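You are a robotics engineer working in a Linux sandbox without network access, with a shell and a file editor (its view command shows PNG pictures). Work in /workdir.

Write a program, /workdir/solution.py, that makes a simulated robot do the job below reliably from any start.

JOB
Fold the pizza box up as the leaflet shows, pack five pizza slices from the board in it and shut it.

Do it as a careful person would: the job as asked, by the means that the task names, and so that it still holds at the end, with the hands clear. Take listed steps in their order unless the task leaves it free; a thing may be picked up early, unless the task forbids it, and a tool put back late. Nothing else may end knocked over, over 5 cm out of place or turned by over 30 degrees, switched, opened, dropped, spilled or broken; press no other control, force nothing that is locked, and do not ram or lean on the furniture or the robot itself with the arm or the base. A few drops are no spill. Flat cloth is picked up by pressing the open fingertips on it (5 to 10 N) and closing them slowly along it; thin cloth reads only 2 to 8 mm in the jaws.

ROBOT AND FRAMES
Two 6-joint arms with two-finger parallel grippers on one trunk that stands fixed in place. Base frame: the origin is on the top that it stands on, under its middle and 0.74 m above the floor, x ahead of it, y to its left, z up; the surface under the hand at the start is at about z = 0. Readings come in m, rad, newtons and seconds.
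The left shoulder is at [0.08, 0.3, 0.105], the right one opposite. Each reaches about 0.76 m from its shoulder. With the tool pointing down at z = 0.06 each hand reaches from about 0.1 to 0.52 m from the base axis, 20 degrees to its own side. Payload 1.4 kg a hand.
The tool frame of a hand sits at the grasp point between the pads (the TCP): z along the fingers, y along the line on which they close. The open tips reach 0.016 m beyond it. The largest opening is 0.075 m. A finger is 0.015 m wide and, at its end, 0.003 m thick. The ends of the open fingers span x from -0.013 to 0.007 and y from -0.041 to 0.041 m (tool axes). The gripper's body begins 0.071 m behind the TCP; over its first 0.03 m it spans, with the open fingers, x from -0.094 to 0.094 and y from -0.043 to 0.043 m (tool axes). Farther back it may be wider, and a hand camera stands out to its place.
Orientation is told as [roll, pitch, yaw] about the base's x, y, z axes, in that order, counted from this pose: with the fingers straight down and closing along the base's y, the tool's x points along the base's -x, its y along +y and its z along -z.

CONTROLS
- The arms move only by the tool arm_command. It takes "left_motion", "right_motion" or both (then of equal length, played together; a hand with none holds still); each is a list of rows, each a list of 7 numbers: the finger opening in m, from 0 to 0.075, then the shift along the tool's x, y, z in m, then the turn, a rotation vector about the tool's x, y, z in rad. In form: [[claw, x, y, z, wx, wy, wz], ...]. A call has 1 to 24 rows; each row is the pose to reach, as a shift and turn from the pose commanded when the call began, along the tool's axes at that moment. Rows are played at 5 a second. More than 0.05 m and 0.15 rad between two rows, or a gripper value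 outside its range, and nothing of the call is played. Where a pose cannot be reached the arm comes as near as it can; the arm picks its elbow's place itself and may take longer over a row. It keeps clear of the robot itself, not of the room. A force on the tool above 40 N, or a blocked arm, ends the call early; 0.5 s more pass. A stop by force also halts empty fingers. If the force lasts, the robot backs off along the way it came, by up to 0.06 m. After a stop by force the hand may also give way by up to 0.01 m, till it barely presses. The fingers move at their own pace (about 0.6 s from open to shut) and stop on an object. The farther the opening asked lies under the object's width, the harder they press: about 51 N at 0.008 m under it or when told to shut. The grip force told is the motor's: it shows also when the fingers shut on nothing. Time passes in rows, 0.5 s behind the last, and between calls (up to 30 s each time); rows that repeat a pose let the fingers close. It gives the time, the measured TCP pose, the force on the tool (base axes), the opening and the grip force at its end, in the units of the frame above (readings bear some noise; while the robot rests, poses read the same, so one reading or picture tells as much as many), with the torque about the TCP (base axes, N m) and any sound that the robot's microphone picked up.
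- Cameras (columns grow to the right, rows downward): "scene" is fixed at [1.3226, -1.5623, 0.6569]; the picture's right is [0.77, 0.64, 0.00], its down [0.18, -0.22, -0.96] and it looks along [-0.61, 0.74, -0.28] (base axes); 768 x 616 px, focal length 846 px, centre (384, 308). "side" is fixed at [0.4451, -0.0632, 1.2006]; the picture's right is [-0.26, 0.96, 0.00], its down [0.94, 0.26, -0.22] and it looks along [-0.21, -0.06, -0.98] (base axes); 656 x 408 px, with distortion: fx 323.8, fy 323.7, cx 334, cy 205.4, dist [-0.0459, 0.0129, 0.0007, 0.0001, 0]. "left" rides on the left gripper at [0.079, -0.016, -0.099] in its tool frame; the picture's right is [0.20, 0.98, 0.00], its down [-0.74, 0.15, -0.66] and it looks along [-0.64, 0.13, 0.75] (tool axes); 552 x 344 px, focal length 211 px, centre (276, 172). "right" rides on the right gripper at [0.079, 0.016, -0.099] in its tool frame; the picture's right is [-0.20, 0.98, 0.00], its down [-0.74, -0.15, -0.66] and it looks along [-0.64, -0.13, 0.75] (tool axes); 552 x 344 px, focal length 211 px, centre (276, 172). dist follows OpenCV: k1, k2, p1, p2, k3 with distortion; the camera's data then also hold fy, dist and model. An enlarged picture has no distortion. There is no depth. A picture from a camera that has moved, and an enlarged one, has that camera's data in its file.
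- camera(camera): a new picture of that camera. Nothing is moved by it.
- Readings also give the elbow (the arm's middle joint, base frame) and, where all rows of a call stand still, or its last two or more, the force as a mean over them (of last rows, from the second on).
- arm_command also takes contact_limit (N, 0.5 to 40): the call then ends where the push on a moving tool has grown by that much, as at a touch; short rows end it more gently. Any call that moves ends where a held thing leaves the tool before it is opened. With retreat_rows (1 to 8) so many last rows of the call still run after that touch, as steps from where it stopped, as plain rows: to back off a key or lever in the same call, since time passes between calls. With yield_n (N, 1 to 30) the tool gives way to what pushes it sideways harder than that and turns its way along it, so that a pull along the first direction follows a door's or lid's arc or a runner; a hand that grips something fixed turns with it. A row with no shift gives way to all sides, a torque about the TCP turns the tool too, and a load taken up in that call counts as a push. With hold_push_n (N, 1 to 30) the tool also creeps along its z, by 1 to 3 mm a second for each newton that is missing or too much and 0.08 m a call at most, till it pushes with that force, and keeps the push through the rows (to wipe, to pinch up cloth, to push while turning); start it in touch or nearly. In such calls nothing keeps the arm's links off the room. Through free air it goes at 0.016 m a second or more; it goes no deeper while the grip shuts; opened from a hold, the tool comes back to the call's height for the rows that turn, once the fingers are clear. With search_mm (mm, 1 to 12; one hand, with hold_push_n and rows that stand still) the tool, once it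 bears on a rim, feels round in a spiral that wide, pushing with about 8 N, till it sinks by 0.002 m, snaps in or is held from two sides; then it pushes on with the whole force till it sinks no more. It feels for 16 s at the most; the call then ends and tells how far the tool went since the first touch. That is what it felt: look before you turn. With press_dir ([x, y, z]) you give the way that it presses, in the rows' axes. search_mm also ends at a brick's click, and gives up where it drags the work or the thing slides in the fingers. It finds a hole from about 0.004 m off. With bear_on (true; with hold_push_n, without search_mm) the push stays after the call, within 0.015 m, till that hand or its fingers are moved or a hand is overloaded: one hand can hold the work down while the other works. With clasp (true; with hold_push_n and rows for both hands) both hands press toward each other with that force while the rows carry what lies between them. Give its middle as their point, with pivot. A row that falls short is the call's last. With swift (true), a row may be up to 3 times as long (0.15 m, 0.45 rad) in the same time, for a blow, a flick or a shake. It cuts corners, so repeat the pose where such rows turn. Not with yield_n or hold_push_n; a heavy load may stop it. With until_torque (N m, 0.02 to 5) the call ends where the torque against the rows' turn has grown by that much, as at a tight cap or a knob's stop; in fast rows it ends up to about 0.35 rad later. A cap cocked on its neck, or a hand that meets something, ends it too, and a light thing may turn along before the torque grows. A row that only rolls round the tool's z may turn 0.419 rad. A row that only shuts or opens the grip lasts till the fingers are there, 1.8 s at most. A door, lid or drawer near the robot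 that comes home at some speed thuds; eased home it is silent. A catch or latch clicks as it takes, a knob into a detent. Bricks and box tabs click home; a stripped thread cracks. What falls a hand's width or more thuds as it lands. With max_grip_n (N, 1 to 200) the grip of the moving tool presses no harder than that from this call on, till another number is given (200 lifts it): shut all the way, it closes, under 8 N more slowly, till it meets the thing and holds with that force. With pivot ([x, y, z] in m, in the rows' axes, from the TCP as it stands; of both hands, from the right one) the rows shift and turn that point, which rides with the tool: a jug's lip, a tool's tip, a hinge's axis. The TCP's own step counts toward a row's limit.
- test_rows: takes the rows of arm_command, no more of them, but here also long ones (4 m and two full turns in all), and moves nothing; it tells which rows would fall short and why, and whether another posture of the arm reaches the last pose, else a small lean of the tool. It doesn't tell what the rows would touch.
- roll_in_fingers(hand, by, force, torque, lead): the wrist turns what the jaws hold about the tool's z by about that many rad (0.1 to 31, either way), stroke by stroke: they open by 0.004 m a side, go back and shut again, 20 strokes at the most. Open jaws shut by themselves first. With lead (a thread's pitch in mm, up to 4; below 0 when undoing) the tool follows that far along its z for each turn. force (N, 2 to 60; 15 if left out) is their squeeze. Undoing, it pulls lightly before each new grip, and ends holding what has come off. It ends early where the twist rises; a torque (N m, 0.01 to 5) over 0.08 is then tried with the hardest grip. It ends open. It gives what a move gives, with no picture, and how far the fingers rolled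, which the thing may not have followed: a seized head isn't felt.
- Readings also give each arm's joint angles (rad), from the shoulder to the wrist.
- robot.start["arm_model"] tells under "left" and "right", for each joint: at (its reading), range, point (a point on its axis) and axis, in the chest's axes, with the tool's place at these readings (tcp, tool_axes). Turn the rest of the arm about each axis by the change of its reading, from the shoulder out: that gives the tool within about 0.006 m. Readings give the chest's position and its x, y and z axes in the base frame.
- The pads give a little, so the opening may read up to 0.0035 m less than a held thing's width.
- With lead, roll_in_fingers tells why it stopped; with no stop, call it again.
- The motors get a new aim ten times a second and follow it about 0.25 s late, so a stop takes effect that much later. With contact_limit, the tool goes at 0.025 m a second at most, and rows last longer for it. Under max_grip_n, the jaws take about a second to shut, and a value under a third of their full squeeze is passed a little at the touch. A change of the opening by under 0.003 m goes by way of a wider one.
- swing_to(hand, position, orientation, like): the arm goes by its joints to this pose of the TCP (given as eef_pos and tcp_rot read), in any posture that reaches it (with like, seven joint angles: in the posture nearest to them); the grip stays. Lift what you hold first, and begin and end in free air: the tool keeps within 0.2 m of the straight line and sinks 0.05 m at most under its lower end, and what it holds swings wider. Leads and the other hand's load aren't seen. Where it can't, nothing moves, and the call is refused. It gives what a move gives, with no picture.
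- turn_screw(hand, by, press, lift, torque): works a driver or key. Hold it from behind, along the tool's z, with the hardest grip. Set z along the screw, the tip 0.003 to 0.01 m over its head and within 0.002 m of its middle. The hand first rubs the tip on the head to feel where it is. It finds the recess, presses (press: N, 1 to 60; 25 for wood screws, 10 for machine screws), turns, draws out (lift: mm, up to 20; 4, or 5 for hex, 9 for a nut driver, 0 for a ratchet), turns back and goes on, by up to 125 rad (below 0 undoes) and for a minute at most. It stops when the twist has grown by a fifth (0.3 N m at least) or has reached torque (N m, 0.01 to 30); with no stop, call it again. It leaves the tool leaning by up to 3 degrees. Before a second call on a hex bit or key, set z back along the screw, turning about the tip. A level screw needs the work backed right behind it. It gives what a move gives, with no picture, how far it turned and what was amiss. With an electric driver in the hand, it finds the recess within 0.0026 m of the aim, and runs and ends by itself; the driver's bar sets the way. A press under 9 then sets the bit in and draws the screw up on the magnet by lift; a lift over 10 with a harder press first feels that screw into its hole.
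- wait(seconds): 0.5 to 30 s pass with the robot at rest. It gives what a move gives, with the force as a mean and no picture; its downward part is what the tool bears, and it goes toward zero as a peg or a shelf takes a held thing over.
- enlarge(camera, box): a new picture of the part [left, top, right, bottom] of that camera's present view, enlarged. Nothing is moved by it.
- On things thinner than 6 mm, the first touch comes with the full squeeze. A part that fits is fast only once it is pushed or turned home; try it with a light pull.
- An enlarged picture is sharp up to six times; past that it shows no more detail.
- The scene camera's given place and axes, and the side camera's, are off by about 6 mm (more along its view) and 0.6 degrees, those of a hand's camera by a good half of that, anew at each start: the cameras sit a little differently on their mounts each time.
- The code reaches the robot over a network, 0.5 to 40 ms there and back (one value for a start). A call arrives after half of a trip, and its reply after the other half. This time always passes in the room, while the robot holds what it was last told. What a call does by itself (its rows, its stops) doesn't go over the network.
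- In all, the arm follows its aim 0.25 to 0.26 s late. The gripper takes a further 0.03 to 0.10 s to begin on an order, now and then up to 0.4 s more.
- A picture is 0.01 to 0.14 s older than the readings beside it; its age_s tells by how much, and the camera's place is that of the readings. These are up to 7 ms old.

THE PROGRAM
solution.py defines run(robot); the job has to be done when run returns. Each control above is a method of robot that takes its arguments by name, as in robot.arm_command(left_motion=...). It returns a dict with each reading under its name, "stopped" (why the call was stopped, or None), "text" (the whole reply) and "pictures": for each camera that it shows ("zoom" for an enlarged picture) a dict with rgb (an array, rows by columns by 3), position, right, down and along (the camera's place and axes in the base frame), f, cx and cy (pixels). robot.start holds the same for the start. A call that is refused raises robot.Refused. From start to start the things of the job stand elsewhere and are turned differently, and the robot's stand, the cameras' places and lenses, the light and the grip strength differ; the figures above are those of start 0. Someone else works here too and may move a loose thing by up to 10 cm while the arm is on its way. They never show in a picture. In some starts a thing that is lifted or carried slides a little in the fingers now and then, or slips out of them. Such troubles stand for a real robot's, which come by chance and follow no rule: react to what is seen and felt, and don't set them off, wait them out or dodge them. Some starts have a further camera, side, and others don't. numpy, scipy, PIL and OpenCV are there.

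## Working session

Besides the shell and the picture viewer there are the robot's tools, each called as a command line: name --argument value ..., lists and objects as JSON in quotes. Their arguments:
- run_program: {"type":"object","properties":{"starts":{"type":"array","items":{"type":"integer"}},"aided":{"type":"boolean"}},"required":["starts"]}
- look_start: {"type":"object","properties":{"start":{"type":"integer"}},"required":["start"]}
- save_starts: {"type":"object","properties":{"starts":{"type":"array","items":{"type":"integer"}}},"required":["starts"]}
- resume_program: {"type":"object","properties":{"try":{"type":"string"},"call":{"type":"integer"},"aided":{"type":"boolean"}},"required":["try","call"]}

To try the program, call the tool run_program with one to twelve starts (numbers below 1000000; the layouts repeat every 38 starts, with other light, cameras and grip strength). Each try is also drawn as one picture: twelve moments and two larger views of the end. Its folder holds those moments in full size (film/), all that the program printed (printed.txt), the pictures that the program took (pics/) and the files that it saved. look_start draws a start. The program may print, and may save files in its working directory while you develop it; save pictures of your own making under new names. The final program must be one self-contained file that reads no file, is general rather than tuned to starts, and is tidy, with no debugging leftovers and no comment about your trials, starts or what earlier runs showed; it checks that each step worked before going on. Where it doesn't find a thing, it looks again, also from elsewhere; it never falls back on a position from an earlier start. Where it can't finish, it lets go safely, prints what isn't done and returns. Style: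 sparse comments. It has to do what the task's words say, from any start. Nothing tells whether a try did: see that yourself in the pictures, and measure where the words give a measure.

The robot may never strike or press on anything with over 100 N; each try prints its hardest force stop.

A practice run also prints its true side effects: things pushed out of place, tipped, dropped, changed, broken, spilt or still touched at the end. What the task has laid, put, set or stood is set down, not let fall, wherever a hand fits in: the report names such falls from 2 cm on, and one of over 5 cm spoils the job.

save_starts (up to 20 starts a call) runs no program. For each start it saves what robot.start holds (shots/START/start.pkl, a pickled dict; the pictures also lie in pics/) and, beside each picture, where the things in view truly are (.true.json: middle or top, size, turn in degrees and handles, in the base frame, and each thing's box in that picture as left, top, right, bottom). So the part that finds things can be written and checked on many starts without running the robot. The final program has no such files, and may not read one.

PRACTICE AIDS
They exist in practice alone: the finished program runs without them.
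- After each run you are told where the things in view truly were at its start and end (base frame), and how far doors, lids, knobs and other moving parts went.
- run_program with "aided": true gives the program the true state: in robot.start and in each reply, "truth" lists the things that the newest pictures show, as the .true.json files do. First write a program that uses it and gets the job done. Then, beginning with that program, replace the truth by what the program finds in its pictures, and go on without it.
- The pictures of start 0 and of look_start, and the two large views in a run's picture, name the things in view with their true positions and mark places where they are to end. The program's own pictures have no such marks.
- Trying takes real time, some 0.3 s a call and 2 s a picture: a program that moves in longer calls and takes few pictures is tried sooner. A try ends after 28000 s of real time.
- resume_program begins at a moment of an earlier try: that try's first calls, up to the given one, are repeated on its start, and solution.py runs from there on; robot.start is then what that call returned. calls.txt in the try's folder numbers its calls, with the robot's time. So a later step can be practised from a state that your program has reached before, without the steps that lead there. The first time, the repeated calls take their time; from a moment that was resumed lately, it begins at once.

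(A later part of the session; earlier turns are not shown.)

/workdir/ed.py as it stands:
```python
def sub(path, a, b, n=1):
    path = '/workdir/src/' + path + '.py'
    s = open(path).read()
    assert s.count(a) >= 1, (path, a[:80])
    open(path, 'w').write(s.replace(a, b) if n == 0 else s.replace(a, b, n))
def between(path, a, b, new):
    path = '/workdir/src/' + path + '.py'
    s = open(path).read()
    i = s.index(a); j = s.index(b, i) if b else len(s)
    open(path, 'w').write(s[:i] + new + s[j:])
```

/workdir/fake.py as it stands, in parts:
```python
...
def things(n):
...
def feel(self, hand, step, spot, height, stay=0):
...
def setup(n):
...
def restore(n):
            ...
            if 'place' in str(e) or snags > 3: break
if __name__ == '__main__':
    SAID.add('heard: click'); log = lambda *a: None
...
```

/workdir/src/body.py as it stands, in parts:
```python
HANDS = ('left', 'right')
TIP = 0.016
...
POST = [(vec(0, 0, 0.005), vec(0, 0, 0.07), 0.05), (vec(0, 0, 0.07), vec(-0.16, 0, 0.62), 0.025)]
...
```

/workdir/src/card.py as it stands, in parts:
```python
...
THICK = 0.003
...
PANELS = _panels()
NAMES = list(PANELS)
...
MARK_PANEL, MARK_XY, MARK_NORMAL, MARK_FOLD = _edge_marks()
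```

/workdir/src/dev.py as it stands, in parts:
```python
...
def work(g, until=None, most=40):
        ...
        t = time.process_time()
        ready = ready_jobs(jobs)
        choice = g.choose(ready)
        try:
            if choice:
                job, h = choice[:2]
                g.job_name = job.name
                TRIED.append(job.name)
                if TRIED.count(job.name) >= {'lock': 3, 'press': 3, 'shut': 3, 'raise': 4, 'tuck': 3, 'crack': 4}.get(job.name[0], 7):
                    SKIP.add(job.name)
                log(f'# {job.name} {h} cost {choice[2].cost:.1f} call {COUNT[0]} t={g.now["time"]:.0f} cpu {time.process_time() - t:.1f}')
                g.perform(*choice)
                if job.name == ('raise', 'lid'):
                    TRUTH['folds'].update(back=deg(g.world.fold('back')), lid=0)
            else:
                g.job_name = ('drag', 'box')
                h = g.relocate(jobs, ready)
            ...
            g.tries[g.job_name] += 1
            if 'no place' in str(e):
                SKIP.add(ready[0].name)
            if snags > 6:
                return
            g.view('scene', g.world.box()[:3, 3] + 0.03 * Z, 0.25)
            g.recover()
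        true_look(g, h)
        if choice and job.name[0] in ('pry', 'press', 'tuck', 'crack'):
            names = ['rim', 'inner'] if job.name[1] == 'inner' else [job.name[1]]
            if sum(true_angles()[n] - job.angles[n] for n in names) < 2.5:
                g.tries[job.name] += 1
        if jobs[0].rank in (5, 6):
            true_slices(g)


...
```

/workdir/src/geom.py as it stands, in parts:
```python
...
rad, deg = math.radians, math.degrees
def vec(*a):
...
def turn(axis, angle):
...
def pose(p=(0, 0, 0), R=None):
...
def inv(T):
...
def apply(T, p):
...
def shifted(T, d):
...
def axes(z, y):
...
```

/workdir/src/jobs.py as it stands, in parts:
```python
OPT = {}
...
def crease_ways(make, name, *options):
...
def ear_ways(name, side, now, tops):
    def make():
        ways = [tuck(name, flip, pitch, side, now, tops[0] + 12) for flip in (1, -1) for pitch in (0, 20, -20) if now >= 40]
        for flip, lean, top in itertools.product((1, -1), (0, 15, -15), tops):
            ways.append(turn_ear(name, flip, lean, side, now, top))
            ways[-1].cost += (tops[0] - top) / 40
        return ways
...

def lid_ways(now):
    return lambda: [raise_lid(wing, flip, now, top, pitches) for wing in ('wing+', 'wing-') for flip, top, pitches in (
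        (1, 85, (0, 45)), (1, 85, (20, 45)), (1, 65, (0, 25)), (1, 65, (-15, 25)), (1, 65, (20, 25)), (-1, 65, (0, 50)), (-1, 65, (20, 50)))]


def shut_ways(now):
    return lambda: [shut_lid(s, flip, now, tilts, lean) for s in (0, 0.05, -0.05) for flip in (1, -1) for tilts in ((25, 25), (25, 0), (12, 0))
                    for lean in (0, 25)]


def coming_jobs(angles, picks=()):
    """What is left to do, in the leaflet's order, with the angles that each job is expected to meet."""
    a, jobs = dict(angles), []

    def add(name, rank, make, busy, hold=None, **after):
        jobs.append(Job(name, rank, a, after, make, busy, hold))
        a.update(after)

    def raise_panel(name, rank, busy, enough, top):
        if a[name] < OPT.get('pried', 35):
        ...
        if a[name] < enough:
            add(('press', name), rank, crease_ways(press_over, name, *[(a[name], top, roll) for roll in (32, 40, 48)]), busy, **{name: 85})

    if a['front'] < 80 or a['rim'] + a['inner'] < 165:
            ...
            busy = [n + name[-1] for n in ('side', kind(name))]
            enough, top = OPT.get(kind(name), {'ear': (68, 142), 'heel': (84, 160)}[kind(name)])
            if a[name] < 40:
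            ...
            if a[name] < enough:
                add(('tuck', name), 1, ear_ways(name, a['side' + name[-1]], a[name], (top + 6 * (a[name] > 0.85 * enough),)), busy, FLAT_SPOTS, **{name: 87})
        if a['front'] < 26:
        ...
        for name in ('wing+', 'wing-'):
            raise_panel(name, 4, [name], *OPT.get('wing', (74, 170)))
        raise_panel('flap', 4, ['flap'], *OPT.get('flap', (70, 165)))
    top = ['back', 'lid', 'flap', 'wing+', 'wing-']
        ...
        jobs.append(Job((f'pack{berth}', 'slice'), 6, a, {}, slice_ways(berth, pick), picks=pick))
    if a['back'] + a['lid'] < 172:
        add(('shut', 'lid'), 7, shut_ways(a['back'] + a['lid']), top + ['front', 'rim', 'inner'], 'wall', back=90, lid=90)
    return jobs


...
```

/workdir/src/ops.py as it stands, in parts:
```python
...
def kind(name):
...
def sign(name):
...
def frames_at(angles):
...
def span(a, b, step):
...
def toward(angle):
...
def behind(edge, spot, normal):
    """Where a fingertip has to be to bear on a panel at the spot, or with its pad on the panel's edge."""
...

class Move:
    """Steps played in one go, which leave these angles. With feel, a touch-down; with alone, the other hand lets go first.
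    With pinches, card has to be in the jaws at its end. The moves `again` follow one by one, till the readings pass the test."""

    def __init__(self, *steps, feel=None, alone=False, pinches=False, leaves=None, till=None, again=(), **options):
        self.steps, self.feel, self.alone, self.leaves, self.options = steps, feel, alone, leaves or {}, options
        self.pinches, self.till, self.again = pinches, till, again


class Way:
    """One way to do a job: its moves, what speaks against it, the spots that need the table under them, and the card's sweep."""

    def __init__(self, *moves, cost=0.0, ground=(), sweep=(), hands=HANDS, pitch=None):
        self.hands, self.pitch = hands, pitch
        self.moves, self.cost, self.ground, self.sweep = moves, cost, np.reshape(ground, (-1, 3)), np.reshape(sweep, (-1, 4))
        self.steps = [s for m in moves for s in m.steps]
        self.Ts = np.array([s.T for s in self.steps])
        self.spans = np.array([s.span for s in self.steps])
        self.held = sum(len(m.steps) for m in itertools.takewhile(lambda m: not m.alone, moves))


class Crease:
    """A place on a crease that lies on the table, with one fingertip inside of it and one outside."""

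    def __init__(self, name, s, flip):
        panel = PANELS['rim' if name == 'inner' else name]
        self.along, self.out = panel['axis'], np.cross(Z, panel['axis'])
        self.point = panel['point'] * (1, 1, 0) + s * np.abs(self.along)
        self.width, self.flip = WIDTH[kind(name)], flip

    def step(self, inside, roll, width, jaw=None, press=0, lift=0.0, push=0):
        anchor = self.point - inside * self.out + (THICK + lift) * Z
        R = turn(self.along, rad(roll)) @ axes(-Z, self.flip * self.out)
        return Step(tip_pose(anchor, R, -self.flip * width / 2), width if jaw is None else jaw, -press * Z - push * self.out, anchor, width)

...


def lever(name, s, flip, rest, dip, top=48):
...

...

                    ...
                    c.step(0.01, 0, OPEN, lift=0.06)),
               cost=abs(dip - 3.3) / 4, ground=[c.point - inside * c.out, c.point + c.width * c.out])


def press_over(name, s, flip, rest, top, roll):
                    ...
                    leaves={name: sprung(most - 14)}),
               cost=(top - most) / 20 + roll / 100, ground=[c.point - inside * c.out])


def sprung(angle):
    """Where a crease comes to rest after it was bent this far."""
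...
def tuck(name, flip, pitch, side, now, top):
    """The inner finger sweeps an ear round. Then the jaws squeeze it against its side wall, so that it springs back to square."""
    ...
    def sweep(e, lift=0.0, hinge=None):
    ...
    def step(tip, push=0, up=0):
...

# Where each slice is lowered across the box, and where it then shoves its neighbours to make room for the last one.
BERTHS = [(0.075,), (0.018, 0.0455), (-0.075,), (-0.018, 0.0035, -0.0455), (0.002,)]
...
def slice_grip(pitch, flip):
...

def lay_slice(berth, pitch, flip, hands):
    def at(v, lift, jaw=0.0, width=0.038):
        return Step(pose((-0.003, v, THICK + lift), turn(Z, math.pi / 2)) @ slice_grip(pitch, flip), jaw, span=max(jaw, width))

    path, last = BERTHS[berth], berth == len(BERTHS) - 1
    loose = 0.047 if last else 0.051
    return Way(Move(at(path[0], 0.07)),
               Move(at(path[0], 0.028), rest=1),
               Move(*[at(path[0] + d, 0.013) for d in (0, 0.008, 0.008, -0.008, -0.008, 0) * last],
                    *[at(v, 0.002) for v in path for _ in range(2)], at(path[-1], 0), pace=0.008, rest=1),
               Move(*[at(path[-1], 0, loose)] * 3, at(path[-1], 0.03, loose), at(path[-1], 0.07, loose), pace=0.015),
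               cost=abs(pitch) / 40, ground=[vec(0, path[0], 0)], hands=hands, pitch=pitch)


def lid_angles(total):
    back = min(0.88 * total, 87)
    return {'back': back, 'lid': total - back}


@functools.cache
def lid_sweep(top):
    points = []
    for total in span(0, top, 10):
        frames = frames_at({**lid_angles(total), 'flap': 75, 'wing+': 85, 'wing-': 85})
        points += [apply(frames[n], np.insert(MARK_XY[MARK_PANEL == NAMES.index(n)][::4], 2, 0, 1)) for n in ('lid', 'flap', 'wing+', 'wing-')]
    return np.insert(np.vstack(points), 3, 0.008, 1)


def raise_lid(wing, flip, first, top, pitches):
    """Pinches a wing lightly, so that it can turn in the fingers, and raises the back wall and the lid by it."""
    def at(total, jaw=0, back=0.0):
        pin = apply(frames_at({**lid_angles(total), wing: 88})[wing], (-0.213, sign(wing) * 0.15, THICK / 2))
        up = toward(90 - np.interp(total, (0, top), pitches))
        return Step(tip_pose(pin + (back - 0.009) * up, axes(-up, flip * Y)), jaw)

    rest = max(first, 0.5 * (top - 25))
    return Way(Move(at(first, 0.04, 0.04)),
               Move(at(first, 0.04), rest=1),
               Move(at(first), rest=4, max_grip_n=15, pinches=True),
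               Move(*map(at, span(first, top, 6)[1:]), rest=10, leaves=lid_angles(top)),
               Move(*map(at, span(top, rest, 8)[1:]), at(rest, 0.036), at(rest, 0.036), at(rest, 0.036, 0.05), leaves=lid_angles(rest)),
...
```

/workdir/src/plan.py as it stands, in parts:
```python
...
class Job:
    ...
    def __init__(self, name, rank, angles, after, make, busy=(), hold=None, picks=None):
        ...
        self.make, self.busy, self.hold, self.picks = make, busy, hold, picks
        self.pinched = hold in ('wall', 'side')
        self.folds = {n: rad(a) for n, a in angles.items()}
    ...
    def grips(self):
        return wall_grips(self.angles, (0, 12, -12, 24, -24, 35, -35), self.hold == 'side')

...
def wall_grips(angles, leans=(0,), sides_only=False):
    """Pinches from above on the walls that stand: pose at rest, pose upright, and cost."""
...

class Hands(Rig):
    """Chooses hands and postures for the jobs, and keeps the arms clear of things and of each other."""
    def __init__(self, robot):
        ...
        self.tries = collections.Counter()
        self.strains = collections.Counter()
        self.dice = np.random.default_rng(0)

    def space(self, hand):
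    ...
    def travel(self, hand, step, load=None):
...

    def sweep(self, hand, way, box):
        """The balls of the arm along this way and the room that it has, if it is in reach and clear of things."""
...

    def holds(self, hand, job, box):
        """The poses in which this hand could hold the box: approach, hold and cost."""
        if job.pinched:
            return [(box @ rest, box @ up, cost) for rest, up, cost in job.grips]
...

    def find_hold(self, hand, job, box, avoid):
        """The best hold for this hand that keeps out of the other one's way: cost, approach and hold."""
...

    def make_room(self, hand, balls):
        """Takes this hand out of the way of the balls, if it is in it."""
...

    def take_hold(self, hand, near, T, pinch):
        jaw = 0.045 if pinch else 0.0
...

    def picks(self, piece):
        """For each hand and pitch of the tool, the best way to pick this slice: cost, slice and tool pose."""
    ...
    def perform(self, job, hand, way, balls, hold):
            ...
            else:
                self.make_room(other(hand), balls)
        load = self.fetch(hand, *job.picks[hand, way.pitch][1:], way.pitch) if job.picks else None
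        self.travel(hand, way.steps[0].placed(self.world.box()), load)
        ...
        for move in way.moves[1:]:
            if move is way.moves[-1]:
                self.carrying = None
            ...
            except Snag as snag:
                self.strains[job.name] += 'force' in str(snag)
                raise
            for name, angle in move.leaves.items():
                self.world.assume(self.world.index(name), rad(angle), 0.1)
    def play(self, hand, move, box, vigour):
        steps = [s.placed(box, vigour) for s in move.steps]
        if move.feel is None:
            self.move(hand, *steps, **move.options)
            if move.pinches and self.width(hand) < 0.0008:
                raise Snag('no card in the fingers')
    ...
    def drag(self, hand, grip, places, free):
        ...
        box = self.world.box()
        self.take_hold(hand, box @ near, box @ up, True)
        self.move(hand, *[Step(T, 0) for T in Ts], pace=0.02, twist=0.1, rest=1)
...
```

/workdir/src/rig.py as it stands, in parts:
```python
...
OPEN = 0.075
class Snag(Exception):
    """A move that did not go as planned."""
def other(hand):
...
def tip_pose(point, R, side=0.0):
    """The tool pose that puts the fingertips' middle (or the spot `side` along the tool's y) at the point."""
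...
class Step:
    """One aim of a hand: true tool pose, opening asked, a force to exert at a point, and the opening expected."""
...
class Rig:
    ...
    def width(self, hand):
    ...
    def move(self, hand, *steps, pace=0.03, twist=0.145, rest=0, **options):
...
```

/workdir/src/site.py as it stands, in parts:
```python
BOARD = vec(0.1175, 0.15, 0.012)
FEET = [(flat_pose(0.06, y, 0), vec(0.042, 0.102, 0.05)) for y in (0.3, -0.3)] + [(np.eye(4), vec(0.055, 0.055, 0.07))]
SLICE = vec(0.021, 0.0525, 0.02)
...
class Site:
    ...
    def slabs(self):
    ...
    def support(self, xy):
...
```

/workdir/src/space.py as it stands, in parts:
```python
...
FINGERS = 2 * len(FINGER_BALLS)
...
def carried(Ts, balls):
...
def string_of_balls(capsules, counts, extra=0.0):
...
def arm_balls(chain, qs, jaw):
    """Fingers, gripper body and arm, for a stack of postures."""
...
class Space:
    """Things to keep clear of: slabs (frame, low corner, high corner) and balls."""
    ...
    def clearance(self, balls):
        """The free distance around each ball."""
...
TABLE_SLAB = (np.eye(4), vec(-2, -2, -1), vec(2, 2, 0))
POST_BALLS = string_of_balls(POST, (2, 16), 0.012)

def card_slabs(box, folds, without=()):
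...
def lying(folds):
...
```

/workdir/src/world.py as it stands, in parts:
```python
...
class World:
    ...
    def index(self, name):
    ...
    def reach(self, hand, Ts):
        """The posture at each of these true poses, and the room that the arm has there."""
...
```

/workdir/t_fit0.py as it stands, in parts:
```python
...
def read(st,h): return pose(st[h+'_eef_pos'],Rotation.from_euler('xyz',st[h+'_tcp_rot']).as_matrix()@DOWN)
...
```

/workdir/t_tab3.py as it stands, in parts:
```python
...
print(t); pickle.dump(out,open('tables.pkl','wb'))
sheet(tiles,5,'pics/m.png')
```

```bash
cd /workdir; python3 - <<'EOF'
from ed import *
between('ops','class Move:','class Crease','''class Move:
    """Steps played in one go, which leave these angles. With feel, a touch-down. With aside, the other hand's fingertips go to
    these places (x, z). With pinches, card has to be in the jaws at the end. The moves `again` follow till the readings pass the test."""

    def __init__(self, *steps, feel=None, aside=(), pinches=False, leaves=None, till=None, again=(), **options):
        self.steps, self.feel, self.aside, self.leaves, self.options = steps, feel, aside, leaves or {}, options
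        self.pinches, self.till, self.again = pinches, till, again


class Way:
    """One way to do a job: its moves, what speaks against it, the spots that need the table under them, and the card's sweep."""

    def __init__(self, *moves, cost=0.0, ground=(), sweep=(), hands=HANDS, pitch=None):
        self.hands, self.pitch = hands, pitch
        self.moves, self.cost, self.ground, self.sweep = moves, cost, np.reshape(ground, (-1, 3)), np.reshape(sweep, (-1, 4))
        self.steps = [s for m in moves for s in m.steps]
        self.Ts = np.array([s.T for s in self.steps])
        self.spans = np.array([s.span for s in self.steps])


def outline_balls(angles, names, radius):
    frames = frames_at(angles)
    points = [apply(frames[n], np.insert(MARK_XY[MARK_PANEL == NAMES.index(n)][::4], 2, 0, 1)) for n in names]
    return np.insert(np.vstack(points), 3, radius, 1)


@functools.cache
def panel_sweep(name):
    names = [n + name[-1] for n in ('ear', 'heel')] if kind(name) == 'side' else [name]
    return np.vstack([outline_balls({name: a}, names, 0.002) for a in (30, 60, 100, 140)])


''')
sub('ops',"ground=[c.point - inside * c.out, c.point + c.width * c.out])","ground=[c.point - inside * c.out, c.point + c.width * c.out], sweep=panel_sweep(name))")
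sub('ops',"ground=[c.point - inside * c.out])\n",'''ground=[c.point - inside * c.out], sweep=panel_sweep(name))


def flatten(name, s, flip, rest, top):
    """One fingertip pins the card beyond a raised panel's reach; the other lays the panel flat, so that it springs back to square."""
    c = Crease(name, s, flip)
    inside = c.width + 0.004

    def at(angle, press, share=1.0):
        root = vec(inside, 0, -THICK / 2) + THICK / 2 * toward(angle - 90)
        spot, edge = root + OPT.get('arm', 0.75) * c.width * toward(angle), root + c.width * toward(angle)
        roll = share * deg(math.atan2(spot[2], spot[0]))
        return c.step(inside, roll, max(spot @ toward(roll), edge @ toward(roll)), press=press, lift=0.003 * math.sin(rad(roll)))

    return Way(Move(c.step(inside, 0, OPEN, lift=0.015 + c.width)),
               Move(c.step(inside, 0, OPEN), feel=(0, -flip * OPEN / 2, TIP)),
               Move(*[at(rest, 14, k) for k in (0, 0.3, 0.6)], *[at(a, np.interp(a, (120, 165), (14, OPT.get('flat', 20)))) for a in span(rest, top, 9)],
                    max_grip_n=30, rest=6),
               Move(*[at(a, 8) for a in span(top, 75, 15)[1:]], at(70, 4, 0.5), c.step(inside - 0.008, 0, OPEN, lift=0.005),
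                    c.step(inside - 0.008, 0, OPEN, lift=c.width + 0.012), leaves={name: sprung(top - 8)}),
               ground=[c.point - inside * c.out], sweep=panel_sweep(name))
''')
between('ops','# Where each slice','PITCHES','''# Where each slice is lowered across the box, and where it is then slid to.
BERTHS = [(0.075,), (0.018, 0.041), (-0.075,), (-0.018, -0.041), (0.0,)]
''')
between('ops','def lay_slice',None,'''def lay_slice(berth, pitch, flip, hands):
    """Sets a slice down. Before the last one, the fingers open between its neighbours to make room."""
    def at(v, lift, jaw=0.0, width=0.038):
        return Step(pose((-0.003, v, THICK + lift), turn(Z, math.pi / 2)) @ slice_grip(pitch, flip), jaw, span=max(jaw, width))

    path = BERTHS[berth]
    loose = 0.047 if path == BERTHS[-1] else 0.05
    moves = [Move(at(path[0], 0.07)),
             Move(at(path[0], 0.028), rest=1),
             Move(*[at(v, 0.002) for v in path for _ in range(2)], at(path[-1], 0), pace=0.008, rest=1),
             Move(*[at(path[-1], 0, loose)] * 3, at(path[-1], 0.03, loose), at(path[-1], 0.03 if path == BERTHS[-2] else 0.07, loose), pace=0.015)]
    if path == BERTHS[-2]:
        moves += [Move(at(0, 0.03, 0.006, 0), at(0, 0.03, 0.006, 0), at(0, 0, 0.006, 0), pace=0.012, rest=1),
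                  Move(*[at(0, 0, jaw, 0) for jaw in (0.015, 0.024, 0.033, 0.041, 0.049, 0.049, 0.049, 0.035)], at(0, 0.07, 0.035), pace=0.02)]
    return Way(*moves, cost=abs(pitch) / 40, ground=[vec(0, path[0], 0)], hands=hands, pitch=pitch)


def lid_angles(total, rest=(0, 0)):
    """How the back wall's crease and the lid's share a turn, from where they rest."""
    most = max(24, rest[1] + 28)
    lid = max(total - 88, rest[1] + (most - rest[1]) * np.clip((total - sum(rest)) / (88 + most - sum(rest)), 0, 1) ** 2)
    return {'back': total - lid, 'lid': lid}


@functools.cache
def lid_sweep(top):
    return np.vstack([outline_balls({**lid_angles(total), 'flap': 65, 'wing+': 88, 'wing-': 88}, ('lid', 'flap', 'wing+', 'wing-'), 0.002)
                      for total in span(12, top, 8)])


def raise_lid(wing, flip, first, top, pitches):
    """Pinches a wing lightly, so that it can turn in the fingers, and raises the back wall and the lid by it."""
    def at(total, jaw=0, back=0.0):
        pin = apply(frames_at({**lid_angles(total), wing: 90})[wing], (-0.213, sign(wing) * 0.15, THICK / 2))
        up = toward(90 - np.interp(total, (0, top), pitches))
        return Step(tip_pose(pin + (back - 0.009) * up, axes(-up, flip * Y)), jaw)

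    rest = max(first, 0.5 * (top - 25))
    return Way(Move(at(first, 0.04, 0.04)),
               Move(at(first, 0.04), rest=1),
               Move(at(first), rest=4, max_grip_n=15, pinches=True),
               Move(*map(at, span(first, top, 6)[1:]), rest=6, leaves=lid_angles(top)),
               Move(*map(at, span(top, rest, 8)[1:]), at(rest, 0.036), at(rest, 0.036), at(rest, 0.036, 0.05), leaves={'back': rest, 'lid': 0}),
               cost=(95 - top) / 25 + abs(pitches[0]) / 100, sweep=lid_sweep(top))


# The fingertips that keep the box from sliding while the lid is swung over, and their way from there round the flap (x, z).
STOP = (0.0845, 0.03)
STEER = [(0.105, 0.035), (0.108, 0.09), (0.088, 0.083), (0.074, 0.074), (0.064, 0.071), (0.056, 0.07)]


def shut_lid(s, flip, rest, tilts, lean):
    """The rear finger swings the lid over; the other hand steers the flap in behind the front wall."""
    def lid_spot(total, reach):
        return apply(frames_at(lid_angles(total, rest))['lid'], (-0.1282 - reach, s, 0))

    def pushing(total, force=2, off=0.0):
        tilt = np.interp(total, (40, 100, 150), tilts)
        R = turn(X, -flip * rad(lean)) @ turn(Y, -rad(tilt)) @ axes(-Z, flip * X)
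        rear = behind(lid_spot(total, 0.1495), lid_spot(total, np.interp(total, (60, 95), (0.123, 0.1))), toward(tilt))
        rear -= np.interp(total, (0, 60), (0.012, 0)) * Z
        rear += max(0, 0.004 - rear[2]) * Z + off * toward(np.interp(total, (90, 150), (180, 110)))
        return Step(tip_pose(rear, R, -flip * OPEN / 2), OPEN, force * toward(90 - total), rear)

    first = min(sum(rest), 150)
    near = pushing(first, 0, 0.022)
    return Way(Move(Step(shifted(near.T, -0.05 * near.T[:3, 2]), OPEN)),
               Move(near, rest=1),
               Move(*map(pushing, span(first, max(first, 120), 6)), pace=0.018, leaves=lid_angles(120)),
               Move(*[pushing(t, 3) for t in span(max(first, 120), OPT.get('ajar', 159), 5)[1:]], pace=0.01, rest=2),
               Move(aside=STEER, pace=0.008, rest=2),
               Move(pushing(167, 5), pace=0.004, rest=2),
               Move(aside=[(0.075, 0.072), (0.115, 0.085)], pace=0.012),
               Move(pushing(174, 9), pushing(180, OPT.get('home', 12)), pace=0.004, rest=OPT.get('stay', 15)),
               Move(pushing(180, 0), pushing(180, 0, 0.012), pace=0.003, rest=2),
               Move(pushing(180, 0, 0.06), leaves=lid_angles(180)),
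               cost=abs(lean) / 40 + abs(s) * 5 + (25 - tilts[0]) / 40, sweep=lid_sweep(160))
''')
sub('plan','''        return wall_grips(self.angles, (0, 12''','''        if self.hold == 'stop':
            return stops()
        return wall_grips(self.angles, (0, 12''')
sub('plan',"self.pinched = hold in ('wall', 'side')","self.on_wall = hold in ('side', 'stop')")
sub('plan',"job.pinched","job.on_wall",0)
sub('plan',"self.hold == 'side')","True)")
sub('plan','''class Hands(Rig):''','''def stops():
    """Shut fingers that lean against the front wall: pose near it, pose at it, and cost."""
    out = []
    for s, flip, tilt, lean in itertools.product((0, 0.025, -0.025, 0.05, -0.05), (1, -1), (38, 50), (0, 15, -15, 30, -30)):
        T = tip_pose(vec(STOP[0], s, STOP[1]), turn(Y, rad(tilt)) @ turn(X, rad(lean)) @ axes(-Z, flip * X))
        out.append((shifted(T, 0.012 * X), T, abs(lean) / 60 + 6 * abs(s) + (tilt - 38) / 60))
    return out


class Hands(Rig):''')
between('plan','    def sweep(self','    def holds','''    def sweep(self, hand, job, way, box):
        """The balls of the arm along this way and the room that it has, if it is in reach and clear of things."""
        wary = min(2, self.balks[job.name])
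        q, room = self.world.reach(hand, box @ way.Ts)
        if room.min() > 0.05 + 0.04 * wary and (self.site.support(apply(box, way.ground)) > 0.008).all():
            balls = arm_balls(self.world.chain[hand], q, way.spans)
            if (Space(self.site.slabs()).clearance(balls).min() > 0.003 and Space(balls=POST_BALLS).clearance(balls).min() > 0.018 + 0.012 * wary
                    and Space(self.site.slabs(), POST_BALLS).clearance(carried(box, way.sweep)).min(initial=1) > 0.002):
                return balls, room.min()

''')
sub('space',"POST_BALLS = string_of_balls(POST, (2, 16), 0.012)","POST_BALLS = string_of_balls(POST, (2, 16), 0.003)")
between('plan','    def find_hold','    def make_room','''    def find_hold(self, hand, job, box, balls, sweep):
        """The best hold for this hand that keeps out of the way of the other one and the card: cost, approach and hold."""
        avoid, card = Space(balls=balls), Space(balls=carried(box, sweep))
        if self.holding == hand and not job.on_wall and self.aim[hand].wrench.any() and box is self.here:
            spot = apply(inv(box) @ self.aim[hand].T, (0, 0, TIP))[:2]
            if (np.linalg.norm(np.array(job.hold) - spot, axis=1).min() < 0.02
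                    and min(space.clearance(self.balls(hand)).min() for space in (avoid, card)) > 0.015):
                return -0.5, None, None
        holds = self.holds(hand, job, box)
        if not holds:
            return None
        near, Ts, cost = (np.array(a) for a in zip(*holds))
        shifts = [box[:3, :3] @ vec(x - STOP[0], 0, z - STOP[1]) for x, z in STEER[1::4]] if job.hold == 'stop' else [0.045 * Z]
        q, room = self.world.reach(hand, Ts)
        ok = np.nonzero((room > 0.1) & np.all([self.world.reach(hand, pose(d) @ Ts)[1] > 0.05 for d in shifts], 0))[0]
        if not len(ok):
            return None
        arm = arm_balls(self.world.chain[hand], q[ok], 0.0)
        free = Space(card_slabs(box, job.folds, lying(job.folds)) + self.site.slabs()).clearance(arm)[:, FINGERS * job.on_wall:].min(1)
        free = np.min([free, card.clearance(arm).min(1), Space(balls=POST_BALLS).clearance(arm).min(1) - 0.015], 0)
        apart = np.min([avoid.clearance(arm)] + [avoid.clearance(arm + (*d, 0)) + 0.004 for d in shifts], (0, 2))
        cost = cost[ok] + 40 * np.maximum(0, 0.02 - free) + 30 * np.maximum(0, 0.035 - apart) + 100 * (np.minimum(free, apart) < 0.005)
        i = np.argmin(cost)
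        return (cost[i], near[ok[i]], Ts[ok[i]]) if cost[i] < 50 else None

    def choose(self, jobs, box=None):
        """The best job, hand, way and hold with the box at this place, or None."""
        self.here = self.world.box()
        box = self.here if box is None else box
        options = [(way.cost + 4 * max(0, 0.25 - found[1]) + 0.3 * (hand == self.holding) + self.tries[job.name] * self.dice.uniform(0, 0.8),
                    job, hand, way, found[0])
                   for job in jobs for way in job.ways for hand in way.hands for found in [self.sweep(hand, job, way, box)] if found]
        best = None
        for cost, job, hand, way, balls in sorted(options, key=lambda o: o[0])[:20]:
            if best and cost - 0.5 > best[0]:
                break
            hold = self.find_hold(other(hand), job, box, balls, way.sweep) if job.hold else (0, None, None)
            if hold and (not best or cost + hold[0] < best[0]):
                best = (cost + hold[0], job, hand, way, balls, hold[1:])
        return best and best[1:]

    def let_go(self):
        if self.holding:
            hand, self.holding = self.holding, None
            T, jaw = self.aim[hand].T, 0.035 * (self.width(hand) > 0.0008)
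            self.move(hand, *[Step(T, jaw)] * 3, Step(shifted(T, 0.045 * Z), jaw))

''')
between('plan','    def take_hold','    def picks','''    def take_hold(self, hand, near, T, how):
        jaw = 0.045 if how == 'side' else 0.0
        above = Step(shifted(near, 0.04 * Z), jaw)
        self.make_room(other(hand), arm_balls(self.world.chain[hand], self.world.reach(hand, [above.T, T])[0], jaw))
        self.travel(hand, above)
        self.holding = hand
        if how == 'side':
            self.move(hand, Step(near, jaw), Step(T, 0), rest=5, max_grip_n=40)
            if self.width(hand) < 0.0008:
                raise Snag('no wall in the fingers')
        elif how == 'stop':
            self.move(hand, Step(near, 0), Step(T, 0), pace=0.015, rest=1)
        else:
            self.feel(hand, Step(T, 0), (0, 0, TIP), THICK, 15)

''')
sub('plan',"self.take_hold(other(hand), *hold, job.on_wall)","self.take_hold(other(hand), *hold, job.hold)")
sub('plan',"self.take_hold(hand, box @ near, box @ up, True)","self.take_hold(hand, box @ near, box @ up, 'side')")
sub('plan',"self.make_room(other(hand), balls)\n        load","self.make_room(other(hand), np.vstack([balls.reshape(-1, 4), carried(self.world.box(), way.sweep)]))\n        load")
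between('plan','''            if move is way.moves[-1]:''','            try:','''            if move.steps and move.steps[0].jaw > 0.04:
                self.carrying = None
''')
sub('plan','''                self.strains[job.name] += 'force' in str(snag)
''','''                self.strains[job.name] += 'force' in str(snag)
                self.balks[job.name] += 'reach' in str(snag)
''')
sub('plan','''        self.strains = collections.Counter()
''','''        self.strains, self.balks = collections.Counter(), collections.Counter()
''')
sub('plan','''        if move.feel is None:
            self.move(hand, *steps, **move.options)
''','''        if move.aside:
            T = inv(box) @ self.aim[other(hand)].T
            tip = apply(T, (0, 0, TIP))
            self.move(other(hand), *[Step(box @ shifted(T, vec(x, tip[1], z) - tip), 0) for x, z in move.aside], **move.options)
        elif move.feel is None:
            self.move(hand, *steps, **move.options)
''')
between('jobs','def lid_ways','def coming_jobs','''def lid_ways(now):
    return lambda: [raise_lid(wing, flip, now, top, pitches) for wing in ('wing+', 'wing-') for flip, top, pitches in (
        (1, 95, (0, 55)), (1, 85, (0, 45)), (1, 85, (20, 45)), (1, 65, (0, 25)), (1, 65, (-15, 25)), (1, 65, (20, 25)),
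        (-1, 65, (0, 50)), (-1, 65, (20, 50)))]


def shut_ways(rest):
    return lambda: [shut_lid(s, flip, rest, tilts, lean) for s in (0.02, -0.02, 0.05, -0.05) for flip in (1, -1)
                    for tilts in ((25, 25, 20), (25, 10, 10), (12, 5, 5)) for lean in (0, 25)]


''')
sub('jobs',"shut_ways(a['back'] + a['lid']), top + ['front', 'rim', 'inner'], 'wall'","shut_ways((a['back'], a['lid'])), top + ['front', 'rim', 'inner'], 'stop'")
sub('jobs',"a['back'] + a['lid'] < 172","a['back'] + a['lid'] < 174")
sub('jobs','''            raise_panel(name, 4, [name], *OPT.get('wing', (74, 170)))
''','''            raise_panel(name, 4, [name], 55, 170)
            if a[name] < 86:
                add(('flatten', name), 4, crease_ways(flatten, name, (a[name], OPT.get('wingtop', 176))), [name], **{name: 90})
''')
sub('jobs',"busy, **{name: 85})","busy, **{name: 76})")
sub('jobs',"tuck(name, flip, pitch, side, now, tops[0] + 12)","tuck(name, flip, pitch, side, now, tops[0] + {'ear': -10, 'heel': 8}[kind(name)])")
sub('jobs',"{'ear': (68, 142), 'heel': (84, 160)}","{'ear': (66, 137), 'heel': (84, 161)}")
sub('jobs',"(top + 6 * (a[name] > 0.85 * enough),)","(top + 4 * (a[name] > 0.95 * enough),)")
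sub('dev',"'crack': 4}","'crack': 4, 'flatten': 3}")
sub('dev',"('pry', 'press', 'tuck', 'crack')","('pry', 'press', 'tuck', 'crack', 'flatten')")
EOF
cat > plot.py <<'EOF'
"""Top view of a failed planning state."""
import sys
src=open('/workdir/fake.py').read().split("if __name__")[0]; exec(src)
def top(g,a,label=''):
    im=np.full((420,600,3),255,np.uint8)
    px=lambda p: np.int32(np.c_[300-np.array(p)[:,1]*380, 340-np.array(p)[:,0]*380])
    def rect(T,h,c): cv2.polylines(im,[px(apply(T,np.array([(sx*h[0],sy*h[1],0) for sx,sy in((1,1),(1,-1),(-1,-1),(-1,1))])))],True,c,1)
    rect(g.site.table,g.site.half,(150,150,150)); rect(g.site.board,BOARD,(0,100,200))
    for s in g.site.slices: rect(s,SLICE,(0,0,255))
    for T,h in FEET: rect(T,h,(0,0,0))
    for n,T in frames_at(a).items(): cv2.polylines(im,[px(apply(g.world.box()@T,np.insert(PANELS[n]['outline'],2,0,1)))],True,(200,0,0) if n in('front','inner') else (0,130,0),1)
    cv2.putText(im,label,(5,15),0,0.5,(0,0,0),1)
    return im
if __name__=='__main__':
    ims=[]
    for n in sys.argv[2:]:
        n=int(n)
        g,a=restore(n) if sys.argv[1]=='f' else (setup(n),{})
        ims.append(top(g,a,str(n)))
    while len(ims)%3: ims.append(ims[0]*0)
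    cv2.imwrite('pics/m.png',np.vstack([np.hstack(ims[i:i+3]) for i in range(0,len(ims),3)]))
EOF
python3 plot.py f 0 2 4 8 9 10 13 17 18
```

```text
(no output)
```

View /workdir/pics/m.png

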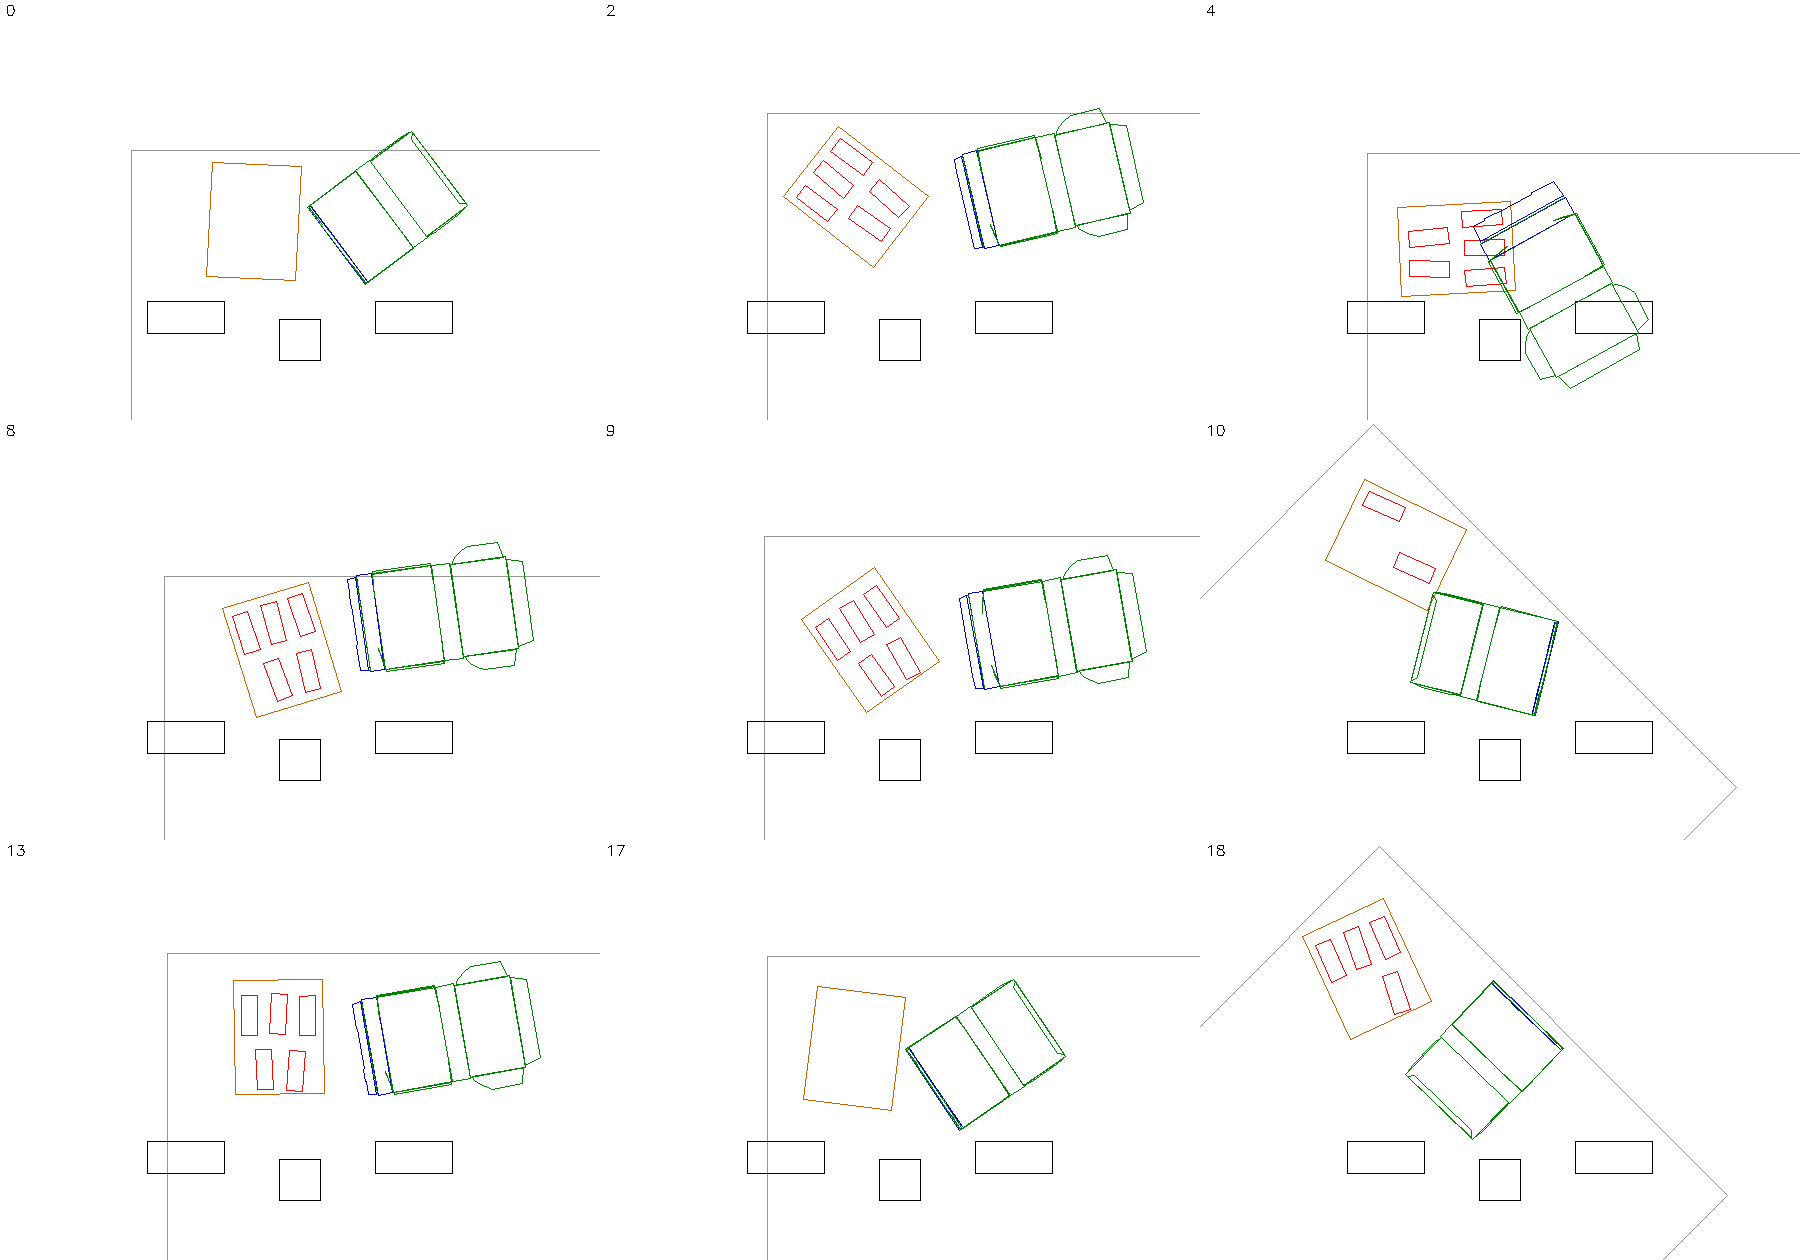

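```bash
cd /workdir && ls && wc -l src/*.py && cat build.sh fk.sh fs.sh
```

```text
__pycache__
base.py
brief.py
build.sh
ed.py
f0.txt
f1.txt
f10.txt
f11.txt
f12.txt
f13.txt
f14.txt
f15.txt
f16.txt
f17.txt
f18.txt
f19.txt
f2.txt
f3.txt
f4.txt
f5.txt
f6.txt
f7.txt
f8.txt
f9.txt
fail0.pkl
fail10.pkl
fail12.pkl
fail13.pkl
fail15.pkl
fail17.pkl
fail18.pkl
fail19.pkl
fail2.pkl
fail3.pkl
fail4.pkl
fail8.pkl
fail9.pkl
fake.py
fk.sh
fs.sh
last.sh
log.txt
mont.py
old
pics
plot.py
rec.py
runs
shots
solution.py
src
start0
t_arms.py
t_body.py
t_calls.py
t_err.py
t_fit0.py
t_fit1.py
t_fs.py
t_fs2.py
t_fs3.py
t_grip.py
t_k.py
t_kin.py
t_lid.py
t_lk.py
t_lock.py
t_map.py
t_map2.py
t_meet.py
t_path.py
t_pinch.py
t_plate.py
t_pry.py
t_rect.py
t_stop.py
t_tab.py
t_tab2.py
t_tab3.py
t_top.py
tables.pkl
    31 src/body.py
    82 src/card.py
    10 src/dbg.py
   272 src/dev.py
    19 src/e17.py
    28 src/e18.py
    11 src/e19.py
    30 src/e20.py
    63 src/e21.py
    85 src/geom.py
   100 src/jobs.py
    96 src/kin.py
   368 src/ops.py
    52 src/packer.py
   421 src/plan.py
   156 src/rig.py
    47 src/sight.py
    35 src/site.py
   105 src/space.py
   324 src/world.py
  2335 total
#!/bin/bash
cd /workdir; : > solution.py; for f in geom kin card body world space rig ops site plan jobs sight packer "$@"; do cat src/$f.py >> solution.py; done; python3 -m py_compile solution.py
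#!/bin/bash
for n in "$@"; do OMP_NUM_THREADS=1 timeout 900 python3 fake.py $n > f$n.txt 2>&1; done
for n in "$@"; do echo -n "== $n: "; sed -E "s/ cost.*//; s/ cpu [0-9]+\.[0-9].*//; s/[(',)]//g; s/ slice//" f$n.txt | tail -50 | tr '\n' '|' | cut -c1-800; echo; done
```

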